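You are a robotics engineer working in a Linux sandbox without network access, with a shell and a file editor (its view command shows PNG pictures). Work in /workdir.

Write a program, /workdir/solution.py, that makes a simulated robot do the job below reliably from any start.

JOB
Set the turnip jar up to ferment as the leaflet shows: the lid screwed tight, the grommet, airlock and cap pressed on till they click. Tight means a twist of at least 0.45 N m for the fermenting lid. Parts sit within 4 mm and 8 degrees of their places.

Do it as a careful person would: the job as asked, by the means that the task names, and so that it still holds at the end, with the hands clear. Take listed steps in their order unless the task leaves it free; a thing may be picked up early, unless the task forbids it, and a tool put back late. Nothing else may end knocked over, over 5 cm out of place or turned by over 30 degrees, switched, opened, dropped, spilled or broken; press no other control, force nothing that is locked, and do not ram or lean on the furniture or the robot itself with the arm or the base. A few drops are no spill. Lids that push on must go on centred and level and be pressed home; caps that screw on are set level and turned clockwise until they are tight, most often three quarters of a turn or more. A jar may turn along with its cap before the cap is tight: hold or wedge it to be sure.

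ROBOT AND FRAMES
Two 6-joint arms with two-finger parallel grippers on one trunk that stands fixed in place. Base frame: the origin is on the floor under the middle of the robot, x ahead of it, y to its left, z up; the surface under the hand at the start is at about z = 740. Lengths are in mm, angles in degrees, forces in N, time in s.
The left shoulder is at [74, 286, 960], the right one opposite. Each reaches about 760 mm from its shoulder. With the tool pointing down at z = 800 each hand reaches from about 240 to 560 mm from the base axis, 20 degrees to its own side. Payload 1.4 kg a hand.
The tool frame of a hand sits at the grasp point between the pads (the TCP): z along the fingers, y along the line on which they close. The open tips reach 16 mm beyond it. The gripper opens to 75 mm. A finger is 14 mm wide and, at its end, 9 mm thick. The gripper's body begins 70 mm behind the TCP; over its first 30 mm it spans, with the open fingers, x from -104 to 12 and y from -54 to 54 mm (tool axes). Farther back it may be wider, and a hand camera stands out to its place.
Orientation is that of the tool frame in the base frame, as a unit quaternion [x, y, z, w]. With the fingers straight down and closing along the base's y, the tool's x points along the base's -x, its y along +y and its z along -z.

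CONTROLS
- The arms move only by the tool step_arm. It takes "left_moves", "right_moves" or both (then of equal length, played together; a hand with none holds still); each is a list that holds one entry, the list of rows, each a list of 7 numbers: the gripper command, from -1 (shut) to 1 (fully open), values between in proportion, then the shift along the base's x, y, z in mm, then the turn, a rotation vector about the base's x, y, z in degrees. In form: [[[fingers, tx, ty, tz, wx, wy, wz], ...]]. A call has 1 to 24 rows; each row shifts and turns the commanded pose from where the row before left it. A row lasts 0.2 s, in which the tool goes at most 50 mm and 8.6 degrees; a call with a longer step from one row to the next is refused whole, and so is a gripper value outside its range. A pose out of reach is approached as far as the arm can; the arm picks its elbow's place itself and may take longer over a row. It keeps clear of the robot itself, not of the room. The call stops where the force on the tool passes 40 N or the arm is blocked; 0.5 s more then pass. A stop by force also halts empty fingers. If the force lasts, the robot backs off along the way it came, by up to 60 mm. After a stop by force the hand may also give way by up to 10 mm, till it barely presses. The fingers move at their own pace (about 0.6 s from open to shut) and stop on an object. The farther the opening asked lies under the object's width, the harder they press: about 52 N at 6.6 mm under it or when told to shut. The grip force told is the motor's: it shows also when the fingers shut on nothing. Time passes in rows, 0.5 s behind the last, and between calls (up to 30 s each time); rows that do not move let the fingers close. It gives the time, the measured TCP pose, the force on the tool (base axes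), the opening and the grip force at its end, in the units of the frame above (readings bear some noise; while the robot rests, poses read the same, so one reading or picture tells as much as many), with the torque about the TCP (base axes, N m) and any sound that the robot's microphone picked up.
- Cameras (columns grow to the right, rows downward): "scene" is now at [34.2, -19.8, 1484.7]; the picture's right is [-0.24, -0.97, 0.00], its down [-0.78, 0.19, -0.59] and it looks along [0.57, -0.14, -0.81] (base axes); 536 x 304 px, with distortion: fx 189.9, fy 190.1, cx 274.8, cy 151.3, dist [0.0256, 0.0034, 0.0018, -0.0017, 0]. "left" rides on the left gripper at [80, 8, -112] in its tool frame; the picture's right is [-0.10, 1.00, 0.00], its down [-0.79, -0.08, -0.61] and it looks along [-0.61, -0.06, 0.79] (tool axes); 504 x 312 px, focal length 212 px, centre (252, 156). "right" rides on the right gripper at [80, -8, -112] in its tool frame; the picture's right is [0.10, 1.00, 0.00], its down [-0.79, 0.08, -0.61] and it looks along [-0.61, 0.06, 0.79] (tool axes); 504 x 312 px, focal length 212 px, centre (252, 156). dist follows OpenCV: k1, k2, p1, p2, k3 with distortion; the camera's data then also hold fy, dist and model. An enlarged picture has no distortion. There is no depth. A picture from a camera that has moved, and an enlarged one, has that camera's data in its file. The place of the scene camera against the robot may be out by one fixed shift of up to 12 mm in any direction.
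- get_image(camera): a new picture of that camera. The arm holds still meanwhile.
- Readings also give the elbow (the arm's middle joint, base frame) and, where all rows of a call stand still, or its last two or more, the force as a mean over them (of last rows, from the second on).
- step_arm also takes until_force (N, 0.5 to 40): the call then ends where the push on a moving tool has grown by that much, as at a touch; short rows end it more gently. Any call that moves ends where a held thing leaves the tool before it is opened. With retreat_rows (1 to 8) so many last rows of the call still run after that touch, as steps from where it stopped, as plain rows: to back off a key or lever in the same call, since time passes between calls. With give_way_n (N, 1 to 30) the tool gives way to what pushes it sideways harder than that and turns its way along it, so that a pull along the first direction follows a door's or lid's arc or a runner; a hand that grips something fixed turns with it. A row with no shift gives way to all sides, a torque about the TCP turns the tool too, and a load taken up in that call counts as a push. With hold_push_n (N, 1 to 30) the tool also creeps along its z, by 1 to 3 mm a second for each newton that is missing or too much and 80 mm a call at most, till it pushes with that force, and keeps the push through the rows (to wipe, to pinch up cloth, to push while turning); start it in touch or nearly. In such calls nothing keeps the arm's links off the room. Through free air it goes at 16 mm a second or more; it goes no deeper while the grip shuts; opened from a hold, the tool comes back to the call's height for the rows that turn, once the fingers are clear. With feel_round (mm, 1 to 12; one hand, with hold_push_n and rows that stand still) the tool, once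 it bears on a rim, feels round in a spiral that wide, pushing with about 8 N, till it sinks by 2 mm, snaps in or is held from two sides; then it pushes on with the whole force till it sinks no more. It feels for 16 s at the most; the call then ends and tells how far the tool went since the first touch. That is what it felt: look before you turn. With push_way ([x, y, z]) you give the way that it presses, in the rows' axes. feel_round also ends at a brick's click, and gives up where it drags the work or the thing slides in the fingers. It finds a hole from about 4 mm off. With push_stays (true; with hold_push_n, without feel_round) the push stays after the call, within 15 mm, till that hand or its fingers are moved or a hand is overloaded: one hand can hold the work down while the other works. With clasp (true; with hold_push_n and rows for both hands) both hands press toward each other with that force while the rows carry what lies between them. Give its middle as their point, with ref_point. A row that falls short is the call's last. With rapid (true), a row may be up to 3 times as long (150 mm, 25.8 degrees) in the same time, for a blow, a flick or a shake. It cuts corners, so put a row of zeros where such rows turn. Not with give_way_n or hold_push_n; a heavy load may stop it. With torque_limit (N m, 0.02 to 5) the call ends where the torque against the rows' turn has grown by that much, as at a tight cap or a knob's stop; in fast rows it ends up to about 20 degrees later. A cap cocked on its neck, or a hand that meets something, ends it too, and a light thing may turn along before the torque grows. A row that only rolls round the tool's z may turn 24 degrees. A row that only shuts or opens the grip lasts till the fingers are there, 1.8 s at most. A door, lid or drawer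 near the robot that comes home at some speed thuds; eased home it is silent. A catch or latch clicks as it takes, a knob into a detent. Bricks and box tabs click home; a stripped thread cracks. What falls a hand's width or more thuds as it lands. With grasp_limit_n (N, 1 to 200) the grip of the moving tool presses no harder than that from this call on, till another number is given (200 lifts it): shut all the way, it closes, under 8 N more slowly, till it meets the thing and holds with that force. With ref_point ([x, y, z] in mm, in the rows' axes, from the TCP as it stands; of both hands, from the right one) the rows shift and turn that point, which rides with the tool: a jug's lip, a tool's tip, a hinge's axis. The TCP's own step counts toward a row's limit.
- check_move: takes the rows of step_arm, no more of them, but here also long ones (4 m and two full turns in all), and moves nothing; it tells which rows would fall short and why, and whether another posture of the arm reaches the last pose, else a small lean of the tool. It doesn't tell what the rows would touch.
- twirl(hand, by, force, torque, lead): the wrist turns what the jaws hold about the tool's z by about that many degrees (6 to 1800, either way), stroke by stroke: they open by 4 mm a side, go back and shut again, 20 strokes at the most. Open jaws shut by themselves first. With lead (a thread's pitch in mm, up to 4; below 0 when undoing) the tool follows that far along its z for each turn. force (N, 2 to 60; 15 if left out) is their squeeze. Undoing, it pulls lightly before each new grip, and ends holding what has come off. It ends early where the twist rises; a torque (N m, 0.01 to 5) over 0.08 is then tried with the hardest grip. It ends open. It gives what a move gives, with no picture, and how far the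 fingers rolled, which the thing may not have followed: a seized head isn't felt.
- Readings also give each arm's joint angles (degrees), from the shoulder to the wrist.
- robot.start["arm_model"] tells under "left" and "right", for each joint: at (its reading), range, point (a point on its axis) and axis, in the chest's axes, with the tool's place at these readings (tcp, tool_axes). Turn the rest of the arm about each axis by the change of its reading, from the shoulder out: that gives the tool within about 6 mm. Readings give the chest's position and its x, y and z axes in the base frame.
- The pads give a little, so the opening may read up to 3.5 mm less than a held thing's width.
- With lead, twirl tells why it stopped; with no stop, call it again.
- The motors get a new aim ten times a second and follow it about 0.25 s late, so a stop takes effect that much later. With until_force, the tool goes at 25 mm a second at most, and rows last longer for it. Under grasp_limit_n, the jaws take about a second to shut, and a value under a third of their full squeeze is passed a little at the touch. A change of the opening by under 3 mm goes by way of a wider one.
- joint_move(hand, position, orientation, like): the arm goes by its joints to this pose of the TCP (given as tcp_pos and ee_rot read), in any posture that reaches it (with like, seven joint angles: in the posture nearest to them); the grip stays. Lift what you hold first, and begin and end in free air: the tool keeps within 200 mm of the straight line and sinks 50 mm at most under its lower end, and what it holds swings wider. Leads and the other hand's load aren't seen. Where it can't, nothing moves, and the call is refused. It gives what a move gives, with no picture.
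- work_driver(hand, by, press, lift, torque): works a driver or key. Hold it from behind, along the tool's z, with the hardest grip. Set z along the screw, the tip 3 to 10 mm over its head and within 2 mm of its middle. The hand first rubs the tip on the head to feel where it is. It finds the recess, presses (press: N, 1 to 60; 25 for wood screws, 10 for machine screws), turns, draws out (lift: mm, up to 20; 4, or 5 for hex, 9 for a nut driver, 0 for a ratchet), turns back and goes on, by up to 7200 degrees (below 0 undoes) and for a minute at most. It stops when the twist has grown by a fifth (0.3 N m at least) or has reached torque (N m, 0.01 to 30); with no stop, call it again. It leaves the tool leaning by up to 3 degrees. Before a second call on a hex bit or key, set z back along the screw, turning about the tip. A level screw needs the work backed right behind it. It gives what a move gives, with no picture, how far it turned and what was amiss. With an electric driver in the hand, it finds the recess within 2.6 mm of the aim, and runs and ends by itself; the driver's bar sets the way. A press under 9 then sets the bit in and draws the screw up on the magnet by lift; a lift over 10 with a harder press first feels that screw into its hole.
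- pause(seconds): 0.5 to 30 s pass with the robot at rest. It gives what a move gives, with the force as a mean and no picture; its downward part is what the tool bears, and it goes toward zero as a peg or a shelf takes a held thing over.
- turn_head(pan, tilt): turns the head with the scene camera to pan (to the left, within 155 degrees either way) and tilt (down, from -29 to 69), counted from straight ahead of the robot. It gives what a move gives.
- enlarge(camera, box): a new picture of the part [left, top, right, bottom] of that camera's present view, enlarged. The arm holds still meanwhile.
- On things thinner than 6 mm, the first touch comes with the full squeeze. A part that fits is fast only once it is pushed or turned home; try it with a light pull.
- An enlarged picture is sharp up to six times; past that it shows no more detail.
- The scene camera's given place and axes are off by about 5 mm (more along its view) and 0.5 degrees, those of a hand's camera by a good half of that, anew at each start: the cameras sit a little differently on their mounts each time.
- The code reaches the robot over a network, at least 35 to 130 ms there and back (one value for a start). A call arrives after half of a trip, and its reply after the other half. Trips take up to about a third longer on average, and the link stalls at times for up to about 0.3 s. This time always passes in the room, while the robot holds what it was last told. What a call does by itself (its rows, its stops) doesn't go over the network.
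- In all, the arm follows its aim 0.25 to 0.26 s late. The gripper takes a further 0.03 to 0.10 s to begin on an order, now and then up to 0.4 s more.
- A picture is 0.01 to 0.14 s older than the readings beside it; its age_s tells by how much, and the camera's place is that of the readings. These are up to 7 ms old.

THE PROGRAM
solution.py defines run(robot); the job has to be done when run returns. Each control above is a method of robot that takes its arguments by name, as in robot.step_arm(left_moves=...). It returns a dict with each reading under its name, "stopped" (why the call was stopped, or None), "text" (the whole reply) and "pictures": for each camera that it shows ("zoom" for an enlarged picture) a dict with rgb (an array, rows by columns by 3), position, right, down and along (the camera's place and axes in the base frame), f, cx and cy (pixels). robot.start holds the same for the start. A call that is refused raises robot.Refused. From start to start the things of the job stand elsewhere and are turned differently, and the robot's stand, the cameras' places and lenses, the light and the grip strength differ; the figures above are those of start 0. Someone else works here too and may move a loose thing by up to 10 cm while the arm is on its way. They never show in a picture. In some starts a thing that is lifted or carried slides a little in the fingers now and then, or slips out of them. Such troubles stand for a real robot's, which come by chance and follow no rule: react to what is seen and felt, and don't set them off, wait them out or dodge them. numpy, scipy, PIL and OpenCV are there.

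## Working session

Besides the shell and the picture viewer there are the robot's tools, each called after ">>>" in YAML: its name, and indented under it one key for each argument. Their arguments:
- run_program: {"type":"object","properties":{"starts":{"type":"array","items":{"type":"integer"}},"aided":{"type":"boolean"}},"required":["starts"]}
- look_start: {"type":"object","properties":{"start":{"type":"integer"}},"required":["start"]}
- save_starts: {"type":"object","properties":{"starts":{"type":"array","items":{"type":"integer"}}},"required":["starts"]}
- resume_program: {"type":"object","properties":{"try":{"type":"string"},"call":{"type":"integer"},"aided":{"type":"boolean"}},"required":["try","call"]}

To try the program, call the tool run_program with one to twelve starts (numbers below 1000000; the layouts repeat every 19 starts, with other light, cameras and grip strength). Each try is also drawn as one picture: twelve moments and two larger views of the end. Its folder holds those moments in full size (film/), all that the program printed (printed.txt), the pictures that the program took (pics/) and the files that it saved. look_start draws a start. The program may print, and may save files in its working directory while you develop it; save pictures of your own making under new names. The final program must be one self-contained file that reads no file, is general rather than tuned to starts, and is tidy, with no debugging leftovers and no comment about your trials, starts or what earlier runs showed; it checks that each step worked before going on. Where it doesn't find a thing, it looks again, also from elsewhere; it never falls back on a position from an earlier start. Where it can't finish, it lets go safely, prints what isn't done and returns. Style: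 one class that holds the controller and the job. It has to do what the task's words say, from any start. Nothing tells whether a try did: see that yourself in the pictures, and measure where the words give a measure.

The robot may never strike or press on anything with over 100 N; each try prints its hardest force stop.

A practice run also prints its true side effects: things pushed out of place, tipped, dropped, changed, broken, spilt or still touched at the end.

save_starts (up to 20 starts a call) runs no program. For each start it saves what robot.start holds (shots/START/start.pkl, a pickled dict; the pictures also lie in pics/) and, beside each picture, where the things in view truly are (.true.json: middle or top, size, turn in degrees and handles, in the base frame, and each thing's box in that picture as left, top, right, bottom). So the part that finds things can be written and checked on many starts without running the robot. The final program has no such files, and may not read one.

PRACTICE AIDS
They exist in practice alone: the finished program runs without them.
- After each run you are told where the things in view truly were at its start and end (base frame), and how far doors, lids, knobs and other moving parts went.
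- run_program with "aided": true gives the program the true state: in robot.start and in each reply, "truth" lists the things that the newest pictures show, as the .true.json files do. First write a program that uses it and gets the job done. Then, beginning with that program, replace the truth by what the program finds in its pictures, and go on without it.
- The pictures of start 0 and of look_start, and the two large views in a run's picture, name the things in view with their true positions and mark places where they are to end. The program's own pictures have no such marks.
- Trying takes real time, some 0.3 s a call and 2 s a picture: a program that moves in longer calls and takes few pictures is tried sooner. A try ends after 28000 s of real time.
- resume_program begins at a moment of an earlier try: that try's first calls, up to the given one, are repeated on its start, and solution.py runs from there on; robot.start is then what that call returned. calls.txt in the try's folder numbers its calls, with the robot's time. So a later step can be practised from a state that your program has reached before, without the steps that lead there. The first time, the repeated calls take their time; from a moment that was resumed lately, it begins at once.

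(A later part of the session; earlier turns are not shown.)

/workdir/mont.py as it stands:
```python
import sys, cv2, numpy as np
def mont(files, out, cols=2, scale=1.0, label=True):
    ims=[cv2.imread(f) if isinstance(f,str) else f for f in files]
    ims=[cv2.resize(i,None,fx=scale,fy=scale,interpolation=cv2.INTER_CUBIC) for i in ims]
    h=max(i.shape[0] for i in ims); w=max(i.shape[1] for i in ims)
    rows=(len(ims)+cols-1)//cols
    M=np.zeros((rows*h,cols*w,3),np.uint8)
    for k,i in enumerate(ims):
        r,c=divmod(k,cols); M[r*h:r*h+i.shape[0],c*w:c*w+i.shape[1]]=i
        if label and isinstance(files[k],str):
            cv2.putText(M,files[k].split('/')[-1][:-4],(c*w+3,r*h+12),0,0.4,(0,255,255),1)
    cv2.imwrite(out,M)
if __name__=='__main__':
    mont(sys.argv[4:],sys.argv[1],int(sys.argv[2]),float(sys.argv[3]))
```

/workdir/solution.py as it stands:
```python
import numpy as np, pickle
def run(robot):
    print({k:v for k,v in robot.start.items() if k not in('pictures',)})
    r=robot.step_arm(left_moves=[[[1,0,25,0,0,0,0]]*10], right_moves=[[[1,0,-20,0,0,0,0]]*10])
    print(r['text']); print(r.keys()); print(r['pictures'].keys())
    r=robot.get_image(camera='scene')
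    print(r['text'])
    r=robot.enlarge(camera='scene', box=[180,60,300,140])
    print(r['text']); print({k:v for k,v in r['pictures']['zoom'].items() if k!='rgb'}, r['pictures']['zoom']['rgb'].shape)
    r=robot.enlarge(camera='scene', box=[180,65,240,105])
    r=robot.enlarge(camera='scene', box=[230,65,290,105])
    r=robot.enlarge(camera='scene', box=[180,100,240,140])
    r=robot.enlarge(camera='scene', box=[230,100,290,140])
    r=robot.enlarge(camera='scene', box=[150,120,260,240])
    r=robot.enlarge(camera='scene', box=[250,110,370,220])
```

View /workdir/tmp/a.png

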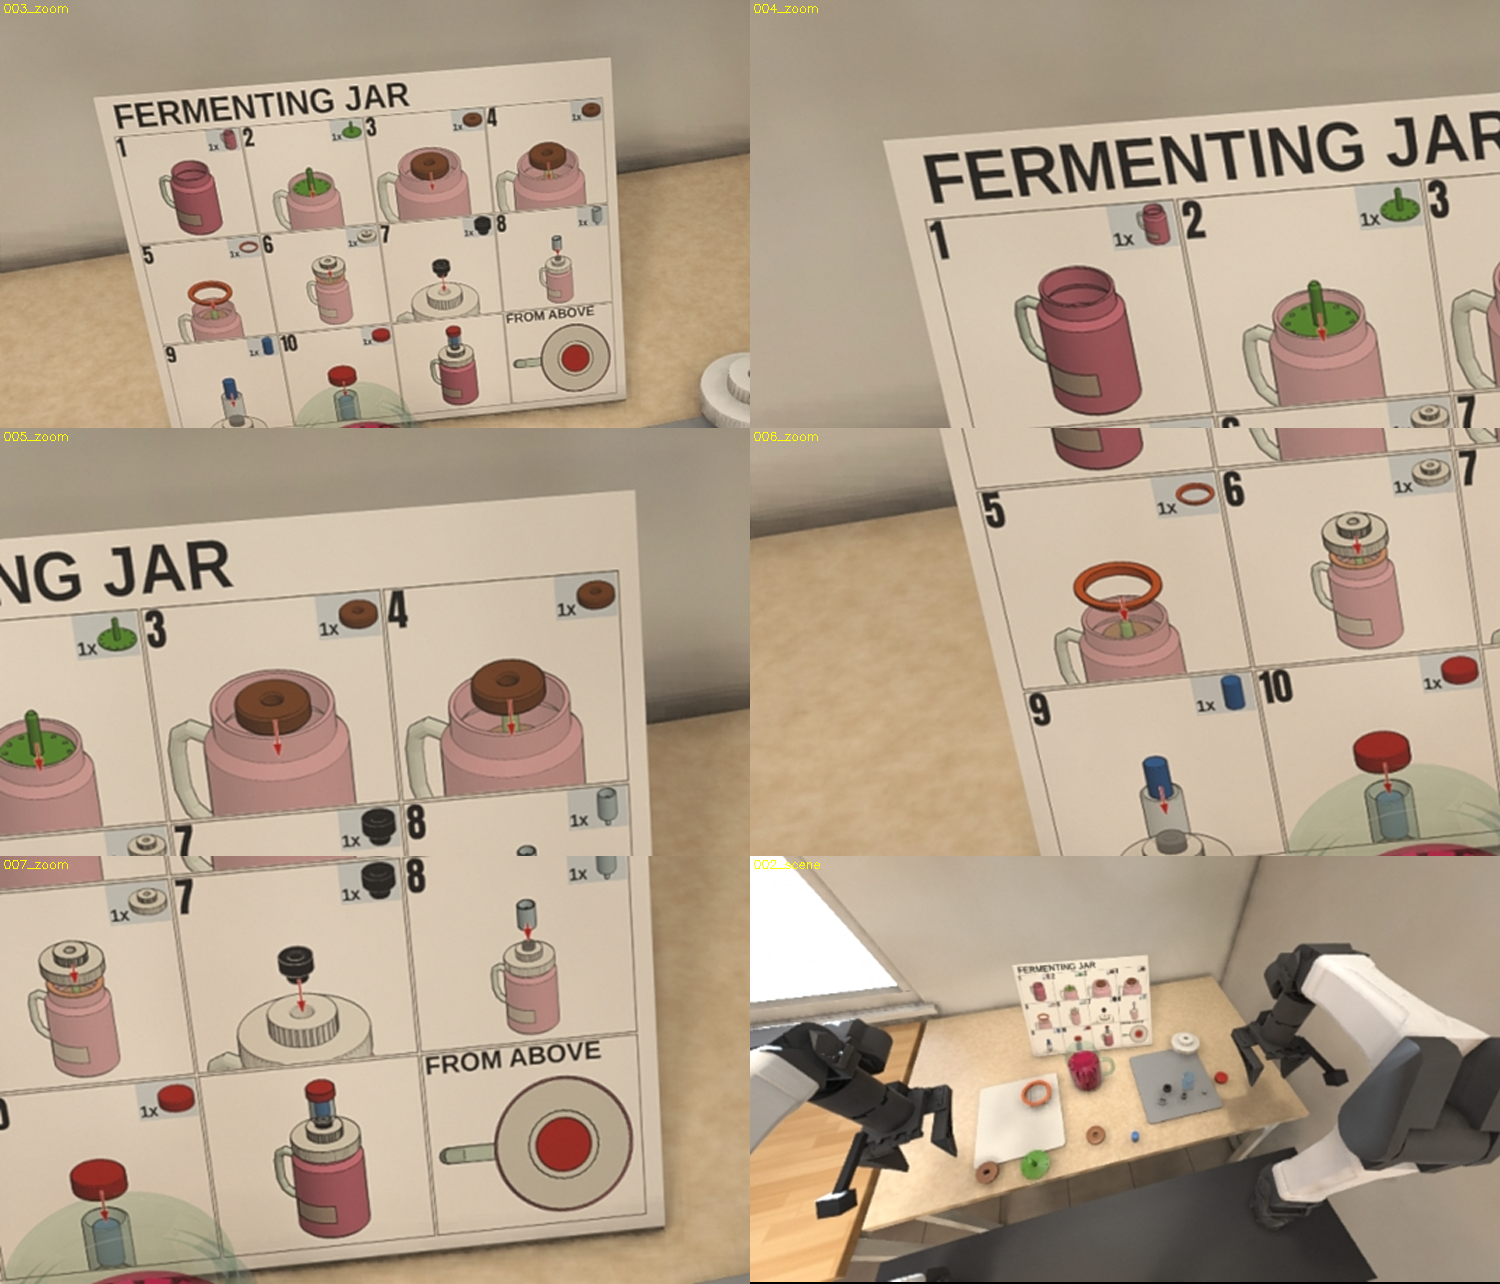

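View /workdir/tmp/b.png

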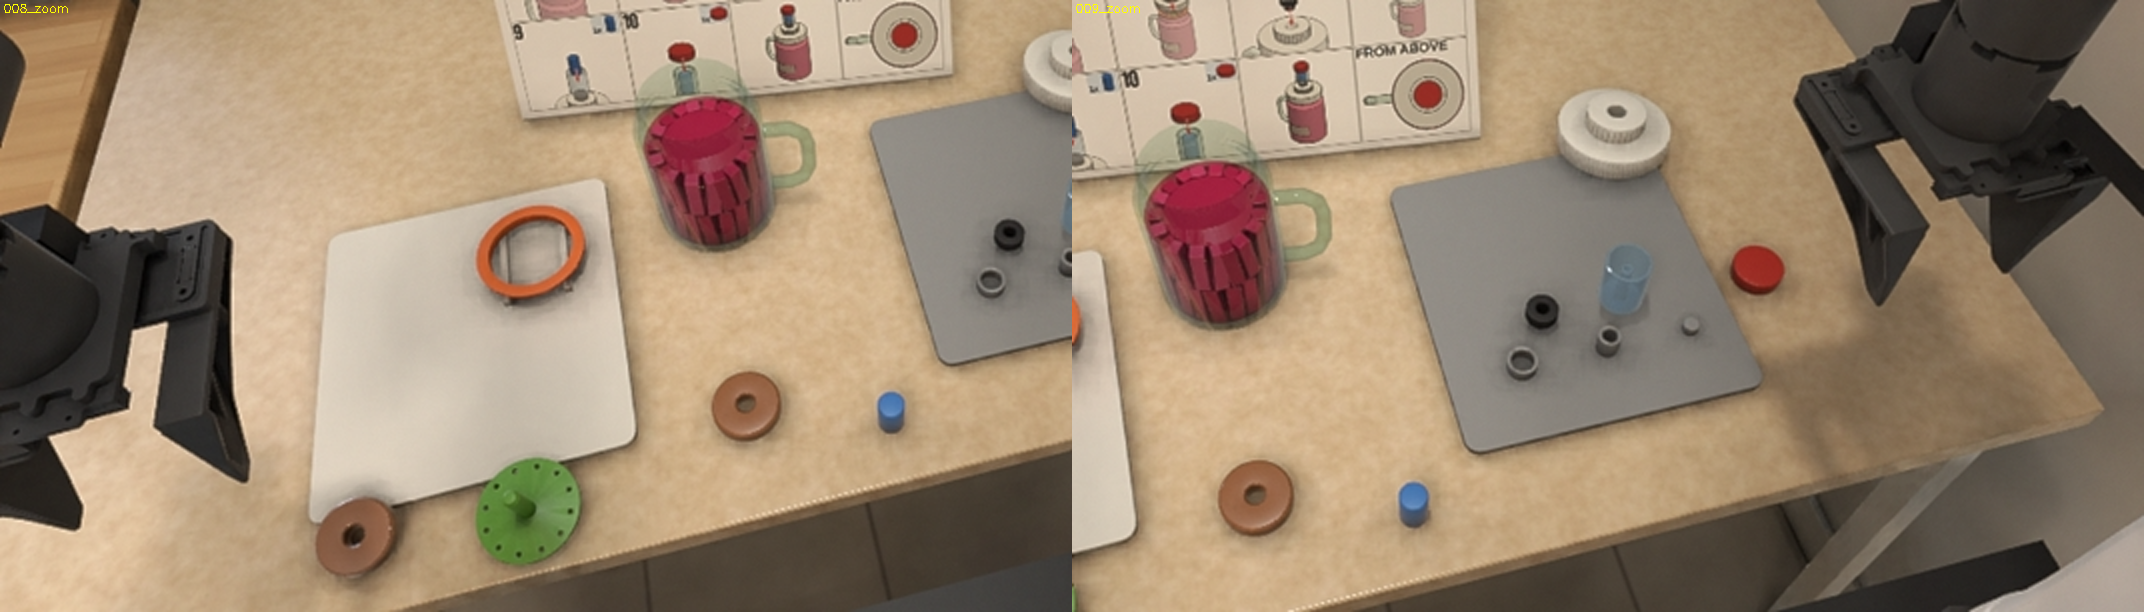

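```bash
cd /workdir; python3 - <<'E'
import json,pickle
for s in range(19):
    t=json.load(open(f'shots/{s}/pics/000_scene.true.json'))['things']
    d={x['name']+str(x['centre']):x for x in t}
    for c in('left','right'):
        for x in json.load(open(f'shots/{s}/pics/000_{c}.true.json'))['things']: d[x['name']+str(x['centre'])]=x
    st=pickle.load(open(f'shots/{s}/start.pkl','rb'))
    print(s, st['head pan, tilt'], st['left_tcp_pos'], st['right_tcp_pos'], st['chest position'], st['pictures']['scene']['position'])
    print('   ', '; '.join(f"{x['name'].replace('fermenting ','').replace('airlock ','').split()[-1 if 'board' not in x['name'] else 0]} {[int(v) for v in x['centre']]} y{int(x['yaw'])}"+(f" T{x['tilt']}" if x['tilt'] else '') for x in d.values()))
sz={}
for s in range(19):
    for x in json.load(open(f'shots/{s}/pics/000_scene.true.json'))['things']: sz.setdefault(x['name'],set()).add(tuple(x['size']))
print(sz)
E
python3 mont.py tmp/a.png 4 0.9 $(for s in $(seq 0 18); do echo shots/$s/pics/000_scene.png; done)
```

```text
0 [-13.8, 53.7] [268.1, 48.2, 1005.7] [285.8, -174.7, 1003.9] [-0.2, -0.2, 960.0] [  34.2  -19.8 1484.7]
    jar [545, -4, 815] y78; follower [309, 190, 768] y14 T7; weight [352, 22, 747] y-129; weight [321, 309, 752] y110 T11; gasket [527, 177, 761] y-89; bell [315, -85, 757] y97; lid [613, -346, 763] y91 T6; grommet [442, -222, 758] y144; cup [438, -285, 782] y110; cap [447, -412, 747] y142; grey [476, -255, 754] y-90; white [471, 231, 748] y-89
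1 [-5.5, 61.1] [284.9, 173.4, 1004.7] [262.7, -73.8, 1004.2] [0.1, -0.2, 960.0] [  26.5   -6.9 1474.7]
    jar [501, 50, 815] y91; follower [522, 341, 772] y16; weight [287, 334, 755] y165; weight [331, 80, 747] y49; gasket [461, 231, 761] y-94; bell [278, -351, 757] y-108; lid [451, -106, 766] y72; grommet [263, -111, 750] y93; cup [511, -243, 782] y74; cap [429, -252, 755] y-124; white [410, 290, 748] y-94; grey [428, -191, 754] y-92
2 [-1.6, 58.7] [261.9, 80.9, 1004.3] [247.0, -475.4, 1002.7] [-0.0, -0.1, 960.0] [  30.1   -2.1 1477.9]
    jar [466, 28, 815] y-81; follower [417, 324, 772] y-174; weight [334, 64, 747] y-148; weight [584, -22, 747] y154; gasket [535, 216, 761] y-91; bell [335, -368, 757] y7; lid [480, -261, 766] y13; grommet [472, -356, 750] y178; cup [612, -259, 774] y141; cap [345, -38, 747] y-150; white [481, 273, 748] y-91; grey [476, -205, 754] y-90
3 [3.4, 58.5] [254.7, 470.7, 1001.1] [268.5, -452.3, 1002.4] [-0.1, -0.0, 959.9] [  30.3    4.5 1478. ]
    jar [500, 24, 815] y172; follower [417, 198, 772] y77; weight [475, 379, 755] y8; weight [375, 375, 751] y-133 T11; gasket [587, 226, 761] y-87; bell [531, -362, 757] y116; lid [535, -171, 766] y-30; grommet [365, 17, 750] y62; cup [625, -342, 774] y137; cap [423, -189, 755] y-73; white [530, 278, 748] y-87; grey [526, -205, 754] y-90
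4 [-8.7, 55.3] [264.2, 69.4, 1006.3] [249.5, -474.0, 1000.0] [-0.0, 0.0, 960.0] [  33.8  -12.1 1482.5]
    jar [580, -63, 815] y-151; follower [424, 5, 768] y157 T7; weight [471, 290, 753] y128 T15; weight [482, 105, 755] y101; gasket [590, 109, 761] y-89; bell [369, -266, 751] y87 T90; lid [571, -266, 766] y3; grommet [378, -320, 750] y-98; cup [444, -209, 782] y-38; cap [540, -465, 747] y-172; white [534, 163, 748] y-89; grey [525, -288, 754] y-90
5 [7.8, 59.0] [306.1, 250.2, 1005.2] [267.2, -47.9, 1004.2] [-0.0, -0.0, 960.1] [  29.1   10.3 1477.5]
    jar [345, 78, 815] y107; follower [307, 295, 772] y178; weight [308, 439, 755] y109; weight [499, 431, 755] y104; gasket [465, 261, 761] y-93; bell [332, -57, 765] y25; lid [470, -124, 766] y4; grommet [510, 79, 750] y133; cup [269, -123, 774] y-13; cap [340, -316, 747] y86; white [413, 319, 748] y-93; grey [426, -155, 754] y-90
6 [8.3, 64.4] [301.6, 144.2, 1006.0] [270.8, -448.4, 1002.2] [-0.0, 0.1, 959.9] [  21.5    9.8 1470.7]
    jar [407, 32, 815] y-81; follower [366, 247, 772] y-155; weight [507, 360, 755] y-103; weight [309, 343, 747] y90; gasket [548, 224, 761] y-88; bell [319, -250, 757] y129; lid [567, -146, 766] y-5; grommet [381, -104, 758] y-91; cup [607, -283, 782] y-83; cap [448, -335, 752] y-151 T13; white [491, 277, 748] y-88; grey [482, -197, 754] y-87
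7 [4.1, 60.1] [300.5, 147.7, 1003.9] [298.7, -151.5, 1003.9] [0.2, -0.2, 960.2] [  28.     5.3 1476. ]
    jar [485, 58, 815] y-17; follower [471, 408, 769] y-40 T8; weight [282, 62, 747] y-169; weight [277, 317, 752] y-115 T11; gasket [481, 210, 761] y-90; bell [458, -120, 765] y-76; lid [541, -305, 764] y-122 T7; grommet [420, -209, 758] y-81; cup [349, -175, 782] y-163; cap [427, -367, 747] y173; grey [429, -195, 754] y-86; white [426, 265, 748] y-90
8 [-14.2, 49.2] [261.4, 460.9, 1000.8] [301.2, -145.1, 1025.2] [-0.0, -0.1, 959.9] [  39.3  -21.7 1491.5]
    jar [597, 12, 815] y0; follower [361, 26, 764] y-19; weight [483, 246, 755] y-136; weight [365, 209, 747] y95; gasket [581, 160, 761] y-90; bell [527, -121, 757] y-34; lid [569, -232, 766] y156; grommet [398, -67, 750] y-17; cup [379, -207, 774] y42; cap [534, -371, 755] y44; grey [526, -255, 754] y-90; white [526, 215, 748] y-90
9 [13.8, 63.4] [293.9, 155.4, 1027.0] [250.6, -102.8, 1028.7] [0.1, 0.1, 960.0] [  21.7   16.6 1471.9]
    jar [433, 38, 815] y-89; follower [521, 350, 772] y-7; weight [268, 322, 747] y-108; weight [297, 61, 747] y-176; gasket [481, 210, 761] y-90; bell [523, 36, 757] y1; lid [421, -228, 766] y-104; grommet [360, -40, 750] y145 T180; cup [274, -265, 774] y-78; cap [530, -43, 747] y-98; white [426, 265, 748] y-90; grey [426, -205, 754] y-90
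10 [-10.3, 61.9] [287.8, 416.2, 1002.6] [305.3, -249.3, 1004.0] [0.1, 0.0, 960.1] [  24.6  -12.8 1473.6]
    jar [450, -82, 815] y-178; follower [319, 73, 769] y-117 T8; weight [510, 287, 755] y-28 T19; weight [315, 264, 747] y86; gasket [531, 110, 761] y-90; bell [427, -196, 765] y-160; lid [548, -435, 765] y-24 T8; grommet [306, -36, 750] y48; cup [397, -407, 782] y-101; cap [330, -229, 752] y-15 T13; grey [476, -305, 754] y-90; white [476, 165, 748] y-90
11 [2.8, 61.1] [301.7, 150.1, 1004.9] [280.1, -431.4, 1000.4] [0.1, -0.0, 959.9] [  26.8    3.6 1474.6]
    jar [476, 86, 815] y170; follower [272, 385, 769] y165 T8; weight [261, 240, 747] y174; weight [298, 100, 747] y119; gasket [481, 260, 761] y-90; bell [376, -305, 757] y89; lid [483, -71, 766] y-158; grommet [371, -17, 750] y-150; cup [299, -262, 782] y112; cap [528, -274, 755] y-73; white [426, 315, 748] y-90; grey [426, -155, 754] y-90; leaflet [671, -21, 873] y-90
12 [-11.6, 62.9] [262.4, 459.1, 1000.9] [261.0, -463.9, 1001.6] [0.1, 0.0, 959.9] [  22.8  -14.1 1472.4]
    jar [486, -21, 815] y-118; follower [384, 167, 770] y90 T10; weight [385, 293, 753] y-60 T14; weight [600, 256, 755] y62; gasket [581, 160, 761] y-90; bell [507, -361, 765] y153; lid [583, -212, 766] y92; grommet [376, -147, 750] y168; cup [472, -190, 782] y-109; cap [387, -420, 747] y-165; grey [530, -264, 754] y-88; white [526, 215, 748] y-90
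13 [8.4, 59.9] [290.5, 168.7, 1004.3] [267.4, -43.9, 1004.3] [0.1, 0.0, 960.0] [  27.8   11.  1476.3]
    jar [486, 30, 815] y-90; follower [359, 215, 772] y-171; weight [351, 417, 747] y-72; weight [506, 366, 755] y39; gasket [520, 238, 761] y-81; bell [376, -191, 765] y-5; lid [360, 64, 758] y-83; grommet [313, -129, 750] y-15; cup [562, -337, 774] y134; white [458, 284, 748] y-81; grey [476, -205, 754] y-90
14 [15.6, 61.5] [306.4, 253.0, 1004.1] [267.1, -42.1, 1004.5] [-0.1, 0.1, 960.0] [  23.6   19.4 1474.1]
    jar [488, 85, 815] y163; follower [342, 304, 772] y26; weight [475, 397, 755] y-166; weight [369, 477, 754] y140 T17; gasket [502, 280, 761] y-97; bell [316, -265, 750] y91 T90; lid [589, -276, 763] y11 T6; grommet [340, 86, 750] y-109; cup [354, -18, 774] y115; cap [314, -179, 747] y-137; white [454, 341, 748] y-97; grey [476, -155, 754] y-90
15 [-12.9, 61.5] [307.0, 300.5, 1001.5] [292.8, -265.2, 1003.0] [0.1, -0.0, 960.1] [  24.6  -16.1 1474.3]
    jar [431, -123, 815] y-99; follower [330, 227, 772] y-9; weight [311, -57, 747] y28; weight [441, 232, 755] y95; gasket [481, 60, 761] y-90; bell [564, -120, 757] y-25; lid [499, -289, 766] y107; grommet [279, -389, 751] y-72 T60; cup [350, -512, 774] y-28; cap [505, -451, 755] y170; grey [426, -355, 754] y-90; white [426, 115, 748] y-90
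16 [-7.9, 61.1] [300.9, 141.7, 1005.3] [254.1, -475.4, 1001.8] [0.1, 0.0, 960.2] [  26.2  -10.  1474.7]
    jar [481, -19, 815] y27; follower [329, 65, 768] y176 T7; weight [304, 277, 747] y86; weight [487, 343, 753] y142 T15; gasket [531, 160, 761] y-90; bell [311, -148, 757] y-77; lid [544, -203, 766] y86; grommet [470, -282, 758] y13; cup [333, -372, 774] y22; cap [578, -390, 752] y12 T14; white [476, 215, 748] y-90; grey [485, -249, 754] y-94
17 [1.1, 58.8] [282.5, 435.7, 1000.5] [242.6, -487.0, 1001.1] [0.2, -0.2, 959.9] [  30.1    1.5 1477.6]
    jar [450, -57, 815] y-119; follower [448, 100, 772] y2; weight [415, 192, 755] y171; weight [558, 330, 752] y-44 T11; gasket [596, 138, 761] y-86; bell [681, -396, 750] y-96 T90; lid [615, -151, 763] y152 T6; grommet [494, -284, 758] y46; cup [375, -390, 774] y0; cap [381, -198, 752] y137 T13; grey [526, -305, 754] y-90; white [537, 189, 748] y-86
18 [-10.5, 62.6] [261.3, 84.4, 1005.9] [302.2, -150.8, 1009.7] [0.1, 0.0, 960.2] [  23.6  -12.9 1472.8]
    jar [431, -28, 815] y-180; follower [300, 153, 772] y-79; weight [296, 310, 755] y30; weight [497, 291, 755] y82; gasket [468, 145, 761] y-89; bell [562, -13, 757] y-115; lid [406, -415, 762] y-103 T5; grommet [566, -349, 752] y126 T61; cup [269, 20, 774] y116; cap [263, -253, 747] y-38; grey [426, -255, 754] y-90; white [412, 199, 748] y-89
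{'turnip jar': {(147.0, 104.0, 150.0)}, 'pickle follower': {(75.0, 75.0, 48.0)}, 'stoneware weight': {(54.0, 54.0, 14.0)}, 'jar gasket': {(90.0, 90.0, 10.0)}, 'airlock bell': {(21.0, 21.0, 34.0)}, 'fermenting lid': {(100.0, 100.0, 36.0)}, 'lid grommet': {(26.0, 26.0, 21.0)}, 'airlock cup': {(36.0, 36.0, 68.0)}, 'airlock cap': {(42.0, 42.0, 14.0)}, 'grey fermenting board': {(240.0, 260.0, 28.0)}, 'white fermenting board': {(240.0, 260.0, 16.0)}, 'fermenting leaflet': {(420.0, 193.0, 265.0)}}
```

View /workdir/tmp/a.png

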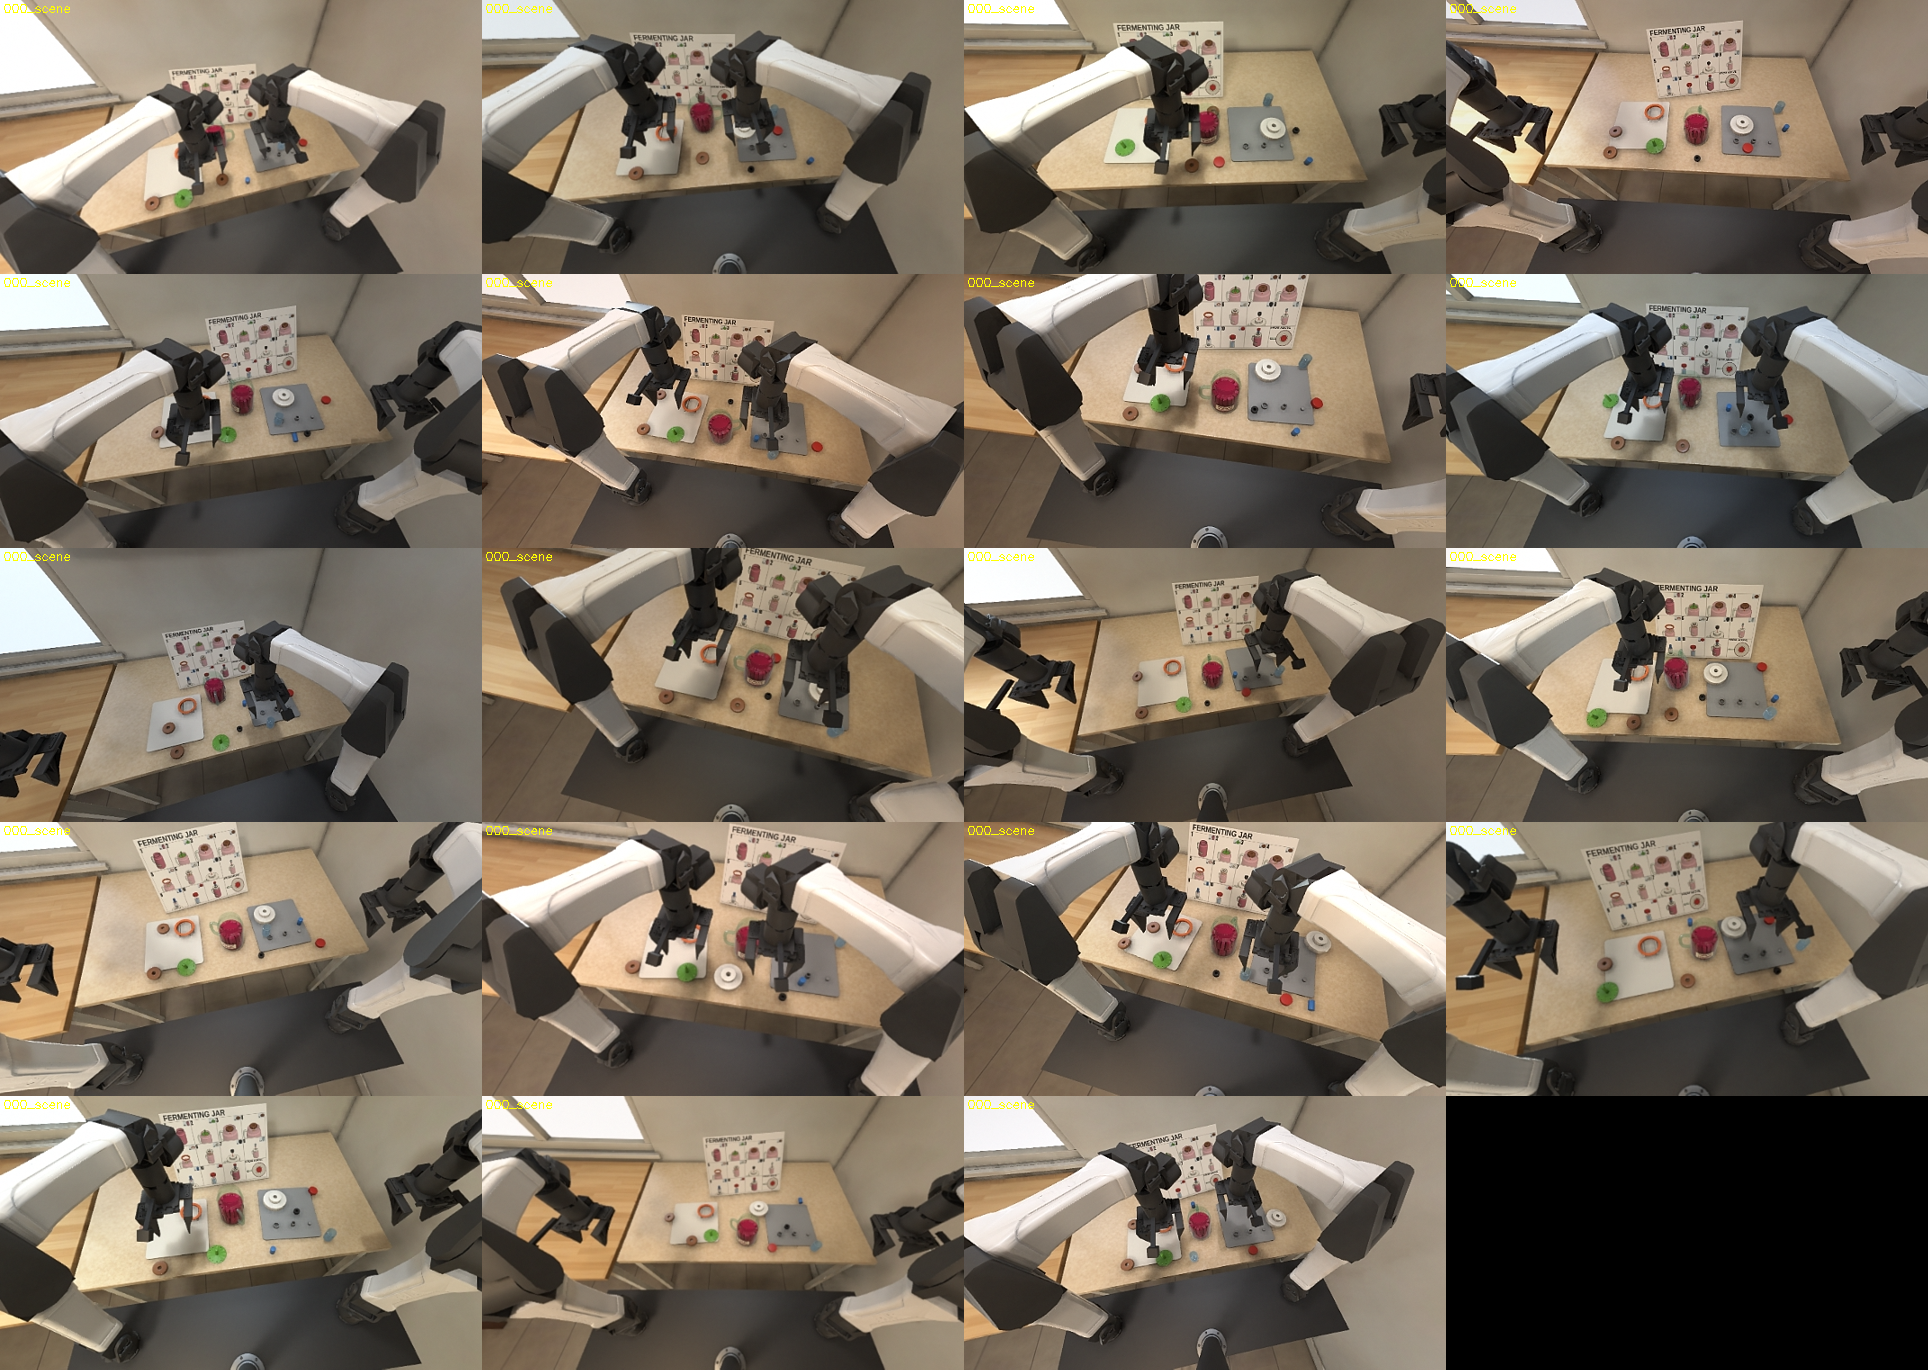

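```bash
cd /workdir; cat > kin.py <<'E'
import numpy as np
from scipy.spatial.transform import Rotation as Rot
def rotv(v):
    import cv2
    return cv2.Rodrigues(np.asarray(v,float).reshape(3,1))[0]
class Chain:
    def __init__(s,m,chest):
        k=[0,1,3,4,5,6]
        s.at=np.array(m['at'])[k]; s.rng=np.array(m['range'])[k]; s.pt=np.array(m['point'])[k]+chest; s.ax=np.array(m['axis'])[k]
        s.ax/=np.linalg.norm(s.ax,axis=1)[:,None]
        s.tcp=np.array(m['tcp'])+chest; s.R=np.array(m['tool_axes']).T
    def fk(s,q):
        R=np.eye(3); t=np.zeros(3); P=[];A=[]
        for i in range(6):
            P.append(R@s.pt[i]+t); A.append(R@s.ax[i])
            r=rotv(s.ax[i]*np.radians(q[i]-s.at[i]))
            t=R@(s.pt[i]-r@s.pt[i])+t; R=R@r
        return R@s.tcp+t,R@s.R,np.array(P),np.array(A)
E
python3 - <<'E'
import pickle,numpy as np
from kin import *
np.set_printoptions(precision=2,suppress=True,linewidth=150)
for s in (0,3,8):
  st=pickle.load(open(f'shots/{s}/start.pkl','rb'))
  for h in('left','right'):
    c=Chain(st['arm_model'][h],np.array(st['chest position']))
    p,R,P,A=c.fk(np.array([0,0,90,90,90,0.]))
    print(h,p,R.T.ravel());print(P.ravel());print(A.ravel())
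    if s==0: print(c.fk([0.5,-3.6,102.1,81.5,90.6,1.5] if h=='left' else [-15.0, 0.6, 98.8, 80.9, 91.2, -14.5])[:2])
for s in range(19):
  st=pickle.load(open(f'shots/{s}/start.pkl','rb'))
  print(s,[(c,p['f'],p['cx'],p['cy'],p['rgb'].shape[:2],p.get('dist')) for c,p in st['pictures'].items()])
E
```

```text
left [ 280.8   299.8  1043.69] [-1. -0. -0. -0.  1. -0. -0. -0. -1.]
[  59.8   299.8   919.1    79.81  299.76  960.     79.79  299.74 1223.95  324.77  299.73 1283.98  364.31  299.79 1209.99  324.82  299.8  1174.68]
[ 0.  0. -1.  0.  1.  0.  0.  1. -0.  0.  1.  0.  1. -0. -0.  0.  0.  1.]
(array([ 270.42,  298.55, 1006.29]), array([[-1.  , -0.02,  0.  ],
       [-0.02,  1.  ,  0.01],
       [-0.  ,  0.01, -1.  ]]))
right [ 280.8  -300.18 1043.67] [-1. -0. -0.  0.  1. -0.  0.  0. -1.]
[  59.8  -300.2   919.1    79.84 -300.15  960.     79.75 -300.14 1224.04  324.76 -300.19 1284.    364.35 -300.18 1209.98  324.84 -300.19 1174.7 ]
[ 0.  0.  1.  0.  1.  0.  0.  1.  0.  0.  1. -0. -1.  0. -0.  0.  0. -1.]
(array([ 278.61, -373.83, 1003.33]), array([[-1.  ,  0.01, -0.01],
       [ 0.01,  1.  , -0.02],
       [ 0.01, -0.02, -1.  ]]))
left [ 280.9   300.03 1043.57] [-1. -0. -0. -0.  1.  0.  0.  0. -1.]
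[  59.9   300.    919.     79.93  299.95  959.9    79.87  299.93 1223.91  324.87  299.99 1283.88  364.41  299.96 1209.94  324.88  300.04 1174.58]
[ 0.  0. -1. -0.  1.  0. -0.  1. -0. -0.  1. -0.  1.  0.  0. -0. -0.  1.]
right [ 280.89 -300.04 1043.6 ] [-1. -0. -0. -0.  1. -0.  0. -0. -1.]
[  59.9  -300.    919.     79.9  -299.94  959.9    79.85 -299.95 1223.88  324.85 -299.99 1283.93  364.4  -300.06 1209.88  324.87 -299.98 1174.62]
[ 0.  0.  1.  0.  1.  0.  0.  1. -0.  0.  1.  0. -1.  0. -0.  0. -0. -1.]
left [ 280.97  299.89 1043.55] [-1.  0.  0.  0.  1.  0. -0. -0. -1.]
[  60.    299.9   919.     79.97  299.86  959.9    79.95  299.87 1223.92  324.98  299.87 1283.91  364.5   299.86 1209.94  324.95  299.88 1174.61]
[ 0.  0. -1.  0.  1.  0.  0.  1. -0.  0.  1.  0.  1. -0. -0.  0.  0.  1.]
right [ 280.97 -300.07 1043.55] [-1. -0.  0.  0.  1. -0. -0. -0. -1.]
[  60.   -300.1   919.     80.01 -300.02  959.9    80.03 -300.06 1223.88  324.97 -300.05 1283.92  364.46 -300.07 1209.91  324.97 -300.13 1174.62]
[ 0.  0.  1. -0.  1.  0. -0.  1.  0. -0.  1. -0. -1. -0. -0. -0. -0. -1.]
0 [('scene', 189.9, 274.8, 151.3, (304, 536), array([ 0.03,  0.  ,  0.  , -0.  ,  0.  ])), ('right', 212.0, 252.0, 156.0, (312, 504), None), ('left', 212.0, 252.0, 156.0, (312, 504), None)]
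1 [('scene', 210.6, 274.8, 151.3, (304, 536), array([ 0.03,  0.  ,  0.  , -0.  ,  0.  ])), ('right', 212.0, 252.0, 156.0, (312, 504), None), ('left', 212.0, 252.0, 156.0, (312, 504), None)]
2 [('scene', 231.0, 274.8, 151.3, (304, 536), array([ 0.03,  0.  ,  0.  , -0.  ,  0.  ])), ('right', 212.0, 252.0, 156.0, (312, 504), None), ('left', 212.0, 252.0, 156.0, (312, 504), None)]
3 [('scene', 218.0, 274.8, 151.3, (304, 536), array([ 0.03,  0.  ,  0.  , -0.  ,  0.  ])), ('right', 212.0, 252.0, 156.0, (312, 504), None), ('left', 212.0, 252.0, 156.0, (312, 504), None)]
4 [('scene', 218.2, 274.8, 151.3, (304, 536), array([ 0.03,  0.  ,  0.  , -0.  ,  0.  ])), ('right', 212.0, 252.0, 156.0, (312, 504), None), ('left', 212.0, 252.0, 156.0, (312, 504), None)]
5 [('scene', 194.4, 274.8, 151.3, (304, 536), array([ 0.03,  0.  ,  0.  , -0.  ,  0.  ])), ('right', 212.0, 252.0, 156.0, (312, 504), None), ('left', 212.0, 252.0, 156.0, (312, 504), None)]
6 [('scene', 235.5, 274.8, 151.3, (304, 536), array([ 0.03,  0.  ,  0.  , -0.  ,  0.  ])), ('right', 212.0, 252.0, 156.0, (312, 504), None), ('left', 212.0, 252.0, 156.0, (312, 504), None)]
7 [('scene', 212.6, 274.8, 151.3, (304, 536), array([ 0.03,  0.  ,  0.  , -0.  ,  0.  ])), ('right', 212.0, 252.0, 156.0, (312, 504), None), ('left', 212.0, 252.0, 156.0, (312, 504), None)]
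8 [('scene', 191.5, 274.8, 151.3, (304, 536), array([ 0.03,  0.  ,  0.  , -0.  ,  0.  ])), ('right', 212.0, 252.0, 156.0, (312, 504), None), ('left', 212.0, 252.0, 156.0, (312, 504), None)]
9 [('scene', 236.8, 274.8, 151.3, (304, 536), array([ 0.03,  0.  ,  0.  , -0.  ,  0.  ])), ('right', 212.0, 252.0, 156.0, (312, 504), None), ('left', 212.0, 252.0, 156.0, (312, 504), None)]
10 [('scene', 182.6, 274.8, 151.3, (304, 536), array([ 0.03,  0.  ,  0.  , -0.  ,  0.  ])), ('right', 212.0, 252.0, 156.0, (312, 504), None), ('left', 212.0, 252.0, 156.0, (312, 504), None)]
11 [('scene', 221.2, 274.8, 151.3, (304, 536), array([ 0.03,  0.  ,  0.  , -0.  ,  0.  ])), ('right', 212.0, 252.0, 156.0, (312, 504), None), ('left', 212.0, 252.0, 156.0, (312, 504), None)]
12 [('scene', 207.0, 274.8, 151.3, (304, 536), array([ 0.03,  0.  ,  0.  , -0.  ,  0.  ])), ('right', 212.0, 252.0, 156.0, (312, 504), None), ('left', 212.0, 252.0, 156.0, (312, 504), None)]
13 [('scene', 248.3, 274.8, 151.3, (304, 536), array([ 0.03,  0.  ,  0.  , -0.  ,  0.  ])), ('right', 212.0, 252.0, 156.0, (312, 504), None), ('left', 212.0, 252.0, 156.0, (312, 504), None)]
14 [('scene', 229.8, 274.8, 151.3, (304, 536), array([ 0.03,  0.  ,  0.  , -0.  ,  0.  ])), ('right', 212.0, 252.0, 156.0, (312, 504), None), ('left', 212.0, 252.0, 156.0, (312, 504), None)]
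15 [('scene', 230.2, 274.8, 151.3, (304, 536), array([ 0.03,  0.  ,  0.  , -0.  ,  0.  ])), ('right', 212.0, 252.0, 156.0, (312, 504), None), ('left', 212.0, 252.0, 156.0, (312, 504), None)]
16 [('scene', 220.4, 274.8, 151.3, (304, 536), array([ 0.03,  0.  ,  0.  , -0.  ,  0.  ])), ('right', 212.0, 252.0, 156.0, (312, 504), None), ('left', 212.0, 252.0, 156.0, (312, 504), None)]
17 [('scene', 183.9, 274.8, 151.3, (304, 536), array([ 0.03,  0.  ,  0.  , -0.  ,  0.  ])), ('right', 212.0, 252.0, 156.0, (312, 504), None), ('left', 212.0, 252.0, 156.0, (312, 504), None)]
18 [('scene', 182.9, 274.8, 151.3, (304, 536), array([ 0.03,  0.  ,  0.  , -0.  ,  0.  ])), ('right', 212.0, 252.0, 156.0, (312, 504), None), ('left', 212.0, 252.0, 156.0, (312, 504), None)]
```

```bash
cd /workdir; mkdir -p src; cat > src/base_dev.py <<'E'
import numpy as np, pickle, cv2, time
from scipy.spatial.transform import Rotation as Rot
np.set_printoptions(precision=1,suppress=True,linewidth=170)
def rotv(v): return cv2.Rodrigues(np.radians(np.asarray(v,float)).reshape(3,1))[0]
def vrot(R): return np.degrees(Rot.from_matrix(R).as_rotvec())
DOWN=np.diag([-1.,1,-1])
def tool(head,tilt): return rotv([0,0,head])@rotv([0,-tilt,0])@DOWN
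class Dev:
    def __init__(s,robot):
        s.r=robot; s.last=robot.start; s.g={'left':1,'right':1}; s.shots=[]; s.truth=robot.start.get('truth')
    def pose(s,h): return np.array(s.last[h+'_tcp_pos']),Rot.from_quat(s.last[h+'_ee_rot']).as_matrix()
    def step(s,h,rows,**k):
        s.last=s.r.step_arm(**{h+'_moves':[[list(map(float,r)) for r in rows]]},**k); return s.last
    def go(s,h,p,R=None,v=30,**k):
        p0,R0=s.pose(h); R=R0 if R is None else R
        d=np.array(p)-p0; w=vrot(R@R0.T); n=int(max(1,np.ceil(np.linalg.norm(d)/v),np.ceil(np.linalg.norm(w)/7)))
        rows=[[s.g[h],*(d/n),*(w/n)]]*n
        for i in range(0,n,24): s.step(h,rows[i:i+24],**k)
        p1,R1=s.pose(h); print('go',h,np.array(p),'err',p1-p,vrot(R1@R.T),'F',s.last[h+'_force'],s.last['stopped'],'q',s.last[h+'_joint angles'])
    def grip(s,h,g,**k):
        s.g[h]=g; s.step(h,[[g,0,0,0,0,0,0]],**k); print('grip',g,s.last[h+'_finger_gap'],s.last[h+'_grip_force'])
    def pic(s,cam,tag,box=None):
        r=s.r.get_image(camera=cam) if box is None else s.r.enlarge(camera=cam,box=[float(b) for b in box])
        p=dict(r['pictures'][cam if box is None else 'zoom']); p['tag']=tag; p['cam']=cam; p['truth']=r.get('truth'); p['read']={k:v for k,v in s.last.items() if k not in('pictures','truth','arm_model')}
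        s.shots.append(p); return p
    def zoom(s,cam,tag,full,X,size):
        d=np.array(X)-full['position']; z=d@full['along']; u=full['cx']+full['f']*(d@full['right'])/z; v=full['cy']+full['f']*(d@full['down'])/z
        h=size*full['f']/z/2; w=h*1.62; H,W=full['rgb'].shape[:2]
        h=min(h,H/2);w=min(w,W/2);u=np.clip(u,w,W-w); v=np.clip(v,h,H-h)
        return s.pic(cam,tag,[u-w,v-h,u+w,v+h])
    def save(s): pickle.dump(s.shots,open('shots.pkl','wb'))
E
cat src/base_dev.py > solution.py; cat >> solution.py <<'E'
def run(robot):
    d=Dev(robot); h='right'
    d.go('left',[270,420,1000],tool(20,0))
    d.go(h,[350,-300,900],tool(0,10))
    def show(t):
        p,R=d.pose(h); print(t,p,vrot(R@tool(0,10).T),d.last[h+'_force'],d.last[h+'_moment'],d.last['time_s'])
    for i in range(3): d.step(h,[[1,0,0,0,0,0,0]]); show('zero')
    for ax in range(3):
      for sg in (1,-1):
        for i in range(6):
            r=[1,0,0,0,0,0,0]; r[1+ax]=sg; d.step(h,[r]); show(f'{ax} {sg}')
    for i in range(4): d.go(h,[400,-250,880],tool(0,10))
    print(d.last['text'])
    for t in range(3):
        t0=time.time(); f=d.pic(h,'full'); print('pic',time.time()-t0)
    T={'lid':(567,-146,766),'grommet':(381,-104,758),'cup':(607,-283,782),'cap':(448,-335,752),'bell':(319,-250,757),'jar':(407,32,860),'follower':(366,247,772),'weight':(309,343,747),'gasket':(548,224,761)}
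    S={'lid':130,'grommet':50,'cup':100,'cap':70,'bell':60,'jar':200,'follower':110,'weight':80,'gasket':130}
    for n,X in T.items():
        X=np.array(X,float); h='right' if X[1]<0 else 'left'; sy=-300 if h=='right' else 300
        if n=='jar': d.go('right',[270,-420,1000],tool(-20,0))
        hd=np.degrees(np.arctan2(X[1]-sy,X[0]-60))
        for tl,back,up in ((0,90,110),(25,70,55)):
            R=tool(hd,tl); P=X+rotv([0,0,hd])@np.array([-back,0,up])
            if n=='jar': P[2]+=25
            if n in('bell','weight'): P=X+rotv([0,0,hd])@np.array([-back+30,0,up])
            q=d.pose(h)[0]; d.go(h,[q[0],q[1],max(q[2],900)]); d.go(h,[P[0],P[1],max(P[2],900)],R); d.go(h,P,R)
            f=d.pic(h,n+'_full'); d.zoom(h,n,f,X,S[n]*1.3)
    d.go('left',[400,300,950]); d.go('left',[270,420,1000],tool(20,0))
    f=d.pic('scene','scene')
    for n,X in T.items(): d.zoom('scene','s_'+n,f,X,max(S[n],160))
    d.save()
E
```

```text
(no output)
```

>>> run_program:
  starts: [6]
  aided: true

```text
start 6: the program ran to its end; ended at 110 s after 151 calls; force stops 0; side effects: none; picture: runs/003_start6/film.png
truly, at the start (base frame, mm): turnip jar middle [407.0, 32.0, 815.0], turned -81.0 degrees; pickle follower middle [366.0, 247.0, 772.0], turned -155.0 degrees; stoneware weight middle [507.0, 360.0, 755.0], turned -103.0 degrees; stoneware weight middle [309.0, 343.0, 747.0], turned 90.0 degrees; jar gasket middle [548.0, 224.0, 761.0], turned -88.0 degrees; airlock bell middle [319.0, -250.0, 757.0], turned 129.0 degrees; fermenting lid middle [567.0, -146.0, 766.0], turned -5.0 degrees; lid grommet middle [381.0, -104.0, 758.0], turned -91.0 degrees; airlock cup middle [607.0, -283.0, 782.0], turned -83.0 degrees; airlock cap middle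 [448.0, -335.0, 752.0], turned -151.0 degrees; white fermenting board middle [491.0, 277.0, 748.0], turned -88.0 degrees; grey fermenting board middle [482.0, -197.0, 754.0], turned -87.0 degrees
truly, at the end (base frame, mm): turnip jar middle [407.0, 32.0, 815.0], turned -81.0 degrees; pickle follower middle [366.0, 247.0, 772.0], turned -155.0 degrees; stoneware weight middle [507.0, 360.0, 755.0], turned -103.0 degrees; stoneware weight middle [309.0, 343.0, 747.0], turned 90.0 degrees; jar gasket middle [548.0, 224.0, 761.0], turned -88.0 degrees; airlock bell middle [319.0, -250.0, 757.0], turned 129.0 degrees; fermenting lid middle [567.0, -146.0, 766.0], turned -5.0 degrees; lid grommet middle [381.0, -104.0, 758.0], turned -91.0 degrees; airlock cup middle [607.0, -283.0, 782.0], turned -83.0 degrees; airlock cap middle [448.0, -335.0, 752.0], turned -151.0 degrees; white fermenting board middle [491.0, 277.0, 748.0], turned -88.0 degrees; grey fermenting board middle [482.0, -197.0, 754.0], turned -87.0 degrees
.1 -1.6 -0.3] F [3.6, -1.4, 0.3] None q [10.5, 0.7, 0.0, 121.7, 55.8, 89.3, 0.4]
go left [277.3 262.4 882. ] err [-5.8 -2.   8.7] [-0.5 -0.1 -0.3] F [-0.2, -0.7, 2.0] None q [10.2, 0.8, 0.0, 124.6, 54.4, 89.6, 0.1]
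go left [271.5 260.4 900. ] err [-0.9  0.8 -9.2] [ 0.1  0.2 -0. ] F [-1.8, 0.1, -0.9] None q [10.2, 0.8, 0.0, 124.5, 54.7, 89.7, 0.1]
go left [297.  258.9 900. ] err [-2.7  1.7  3.4] [0.3 2.5 0.4] F [2.3, -1.8, 1.3] None q [9.5, -16.7, 0.0, 136.7, 37.5, 90.0, 0.1]
go left [297.  258.9 827. ] err [-4.5  1.4  0.3] [ 0.1 -0.2 -0. ] F [-0.1, 0.2, 1.6] None q [9.8, -9.6, 0.0, 151.8, 12.7, 90.1, -0.1]
go left [292.5 260.3 900. ] err [11.3  0.5 -5. ] [-0.2 -2.7 -0. ] F [-0.8, -0.2, -2.5] None q [9.2, -18.8, 0.0, 141.6, 29.4, 90.0, -0.7]
go left [249.9 332.8 900. ] err [-2.5  0.6  2.2] [-0.1 -0.5 -1.9] F [-4.1, -0.2, -1.8] None q [-9.8, -5.8, 0.0, 128.0, 57.3, 89.8, -1.9]
go left [249.9 332.8 857. ] err [-2.9  0.   7.9] [-0.4  1.6  0.2] F [-0.7, -0.1, 2.1] None q [-10.0, -0.2, 0.0, 132.5, 49.4, 89.9, 0.0]
go left [247.  332.8 900. ] err [  1.7   0.6 -12.8] [ 0.  -0.3  0.6] F [0.4, 0.0, -2.1] None q [-10.2, -2.6, 0.0, 129.0, 54.9, 89.9, 0.4]
go left [269.6 336.2 900. ] err [-2.7 -0.6  6.9] [-0.6  1.4  0.4] F [2.0, 0.9, 2.7] None q [-10.1, -25.0, 0.0, 141.2, 40.3, 89.7, 0.3]
go left [269.6 336.2 802. ] err [ 1.1  0.4 96.4] [-0.4 -0.3  0.5] F [0.3, 0.7, 2.3] None q [-10.0, -25.2, 0.0, 143.7, 36.3, 89.8, 0.3]
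go left [270.7 336.6 900. ] err [ 2.3  1.  -1. ] [ 0.4 -0.4 -0. ] F [0.6, 0.9, 1.7] None q [-10.0, -25.2, 0.0, 143.8, 35.7, 90.0, 0.3]
go left [459.1 237.8 900. ] err [ 7.  -0.1 -3.7] [ 0.4 -2.3  1.7] F [-5.1, 1.0, -1.6] None q [8.9, 41.1, 0.0, 67.4, 69.2, 90.8, 1.8]
go left [459.1 237.8 871. ] err [-7.3  1.4 13.9] [ 0.4  1.3 -0.1] F [0.0, 0.2, 2.4] None q [8.9, 41.9, 0.0, 69.3, 70.2, 90.2, 0.0]
go left [451.8 239.2 900. ] err [ -1.8   0.1 -11.8] [-0.1  0.5 -0.2] F [-5.9, 1.5, -0.3] None q [8.9, 41.7, 0.0, 68.9, 71.2, 90.1, -0.2]
go left [478.8 234.8 900. ] err [ -7.    1.4 -11.4] [ 1.   4.4 -0.2] F [6.0, -1.1, 1.4] None q [8.9, 25.0, 0.0, 95.0, 39.5, 90.2, -0.1]
go left [478.8 234.8 816. ] err [ 6.2 -1.1 17.6] [-0.6 -3.2 -0.2] F [0.2, -0.8, 2.0] None q [8.8, 26.8, 0.0, 107.9, 17.1, 89.7, -0.1]
go left [400 300 950] err [12.  -0.2 -9.7] [ 0.1 -2.2  0.1] F [4.5, -0.3, 0.7] None q [-1.2, 0.7, 0.0, 115.4, 33.9, 85.1, -8.9]
go left [ 270  420 1000] err [-8.9 -2.4 -2.9] [-1.3 -0.6 -0.7] F [-2.8, -2.2, -2.8] None q [-29.4, 1.1, 0.0, 99.6, 79.4, 88.6, -10.1]
```

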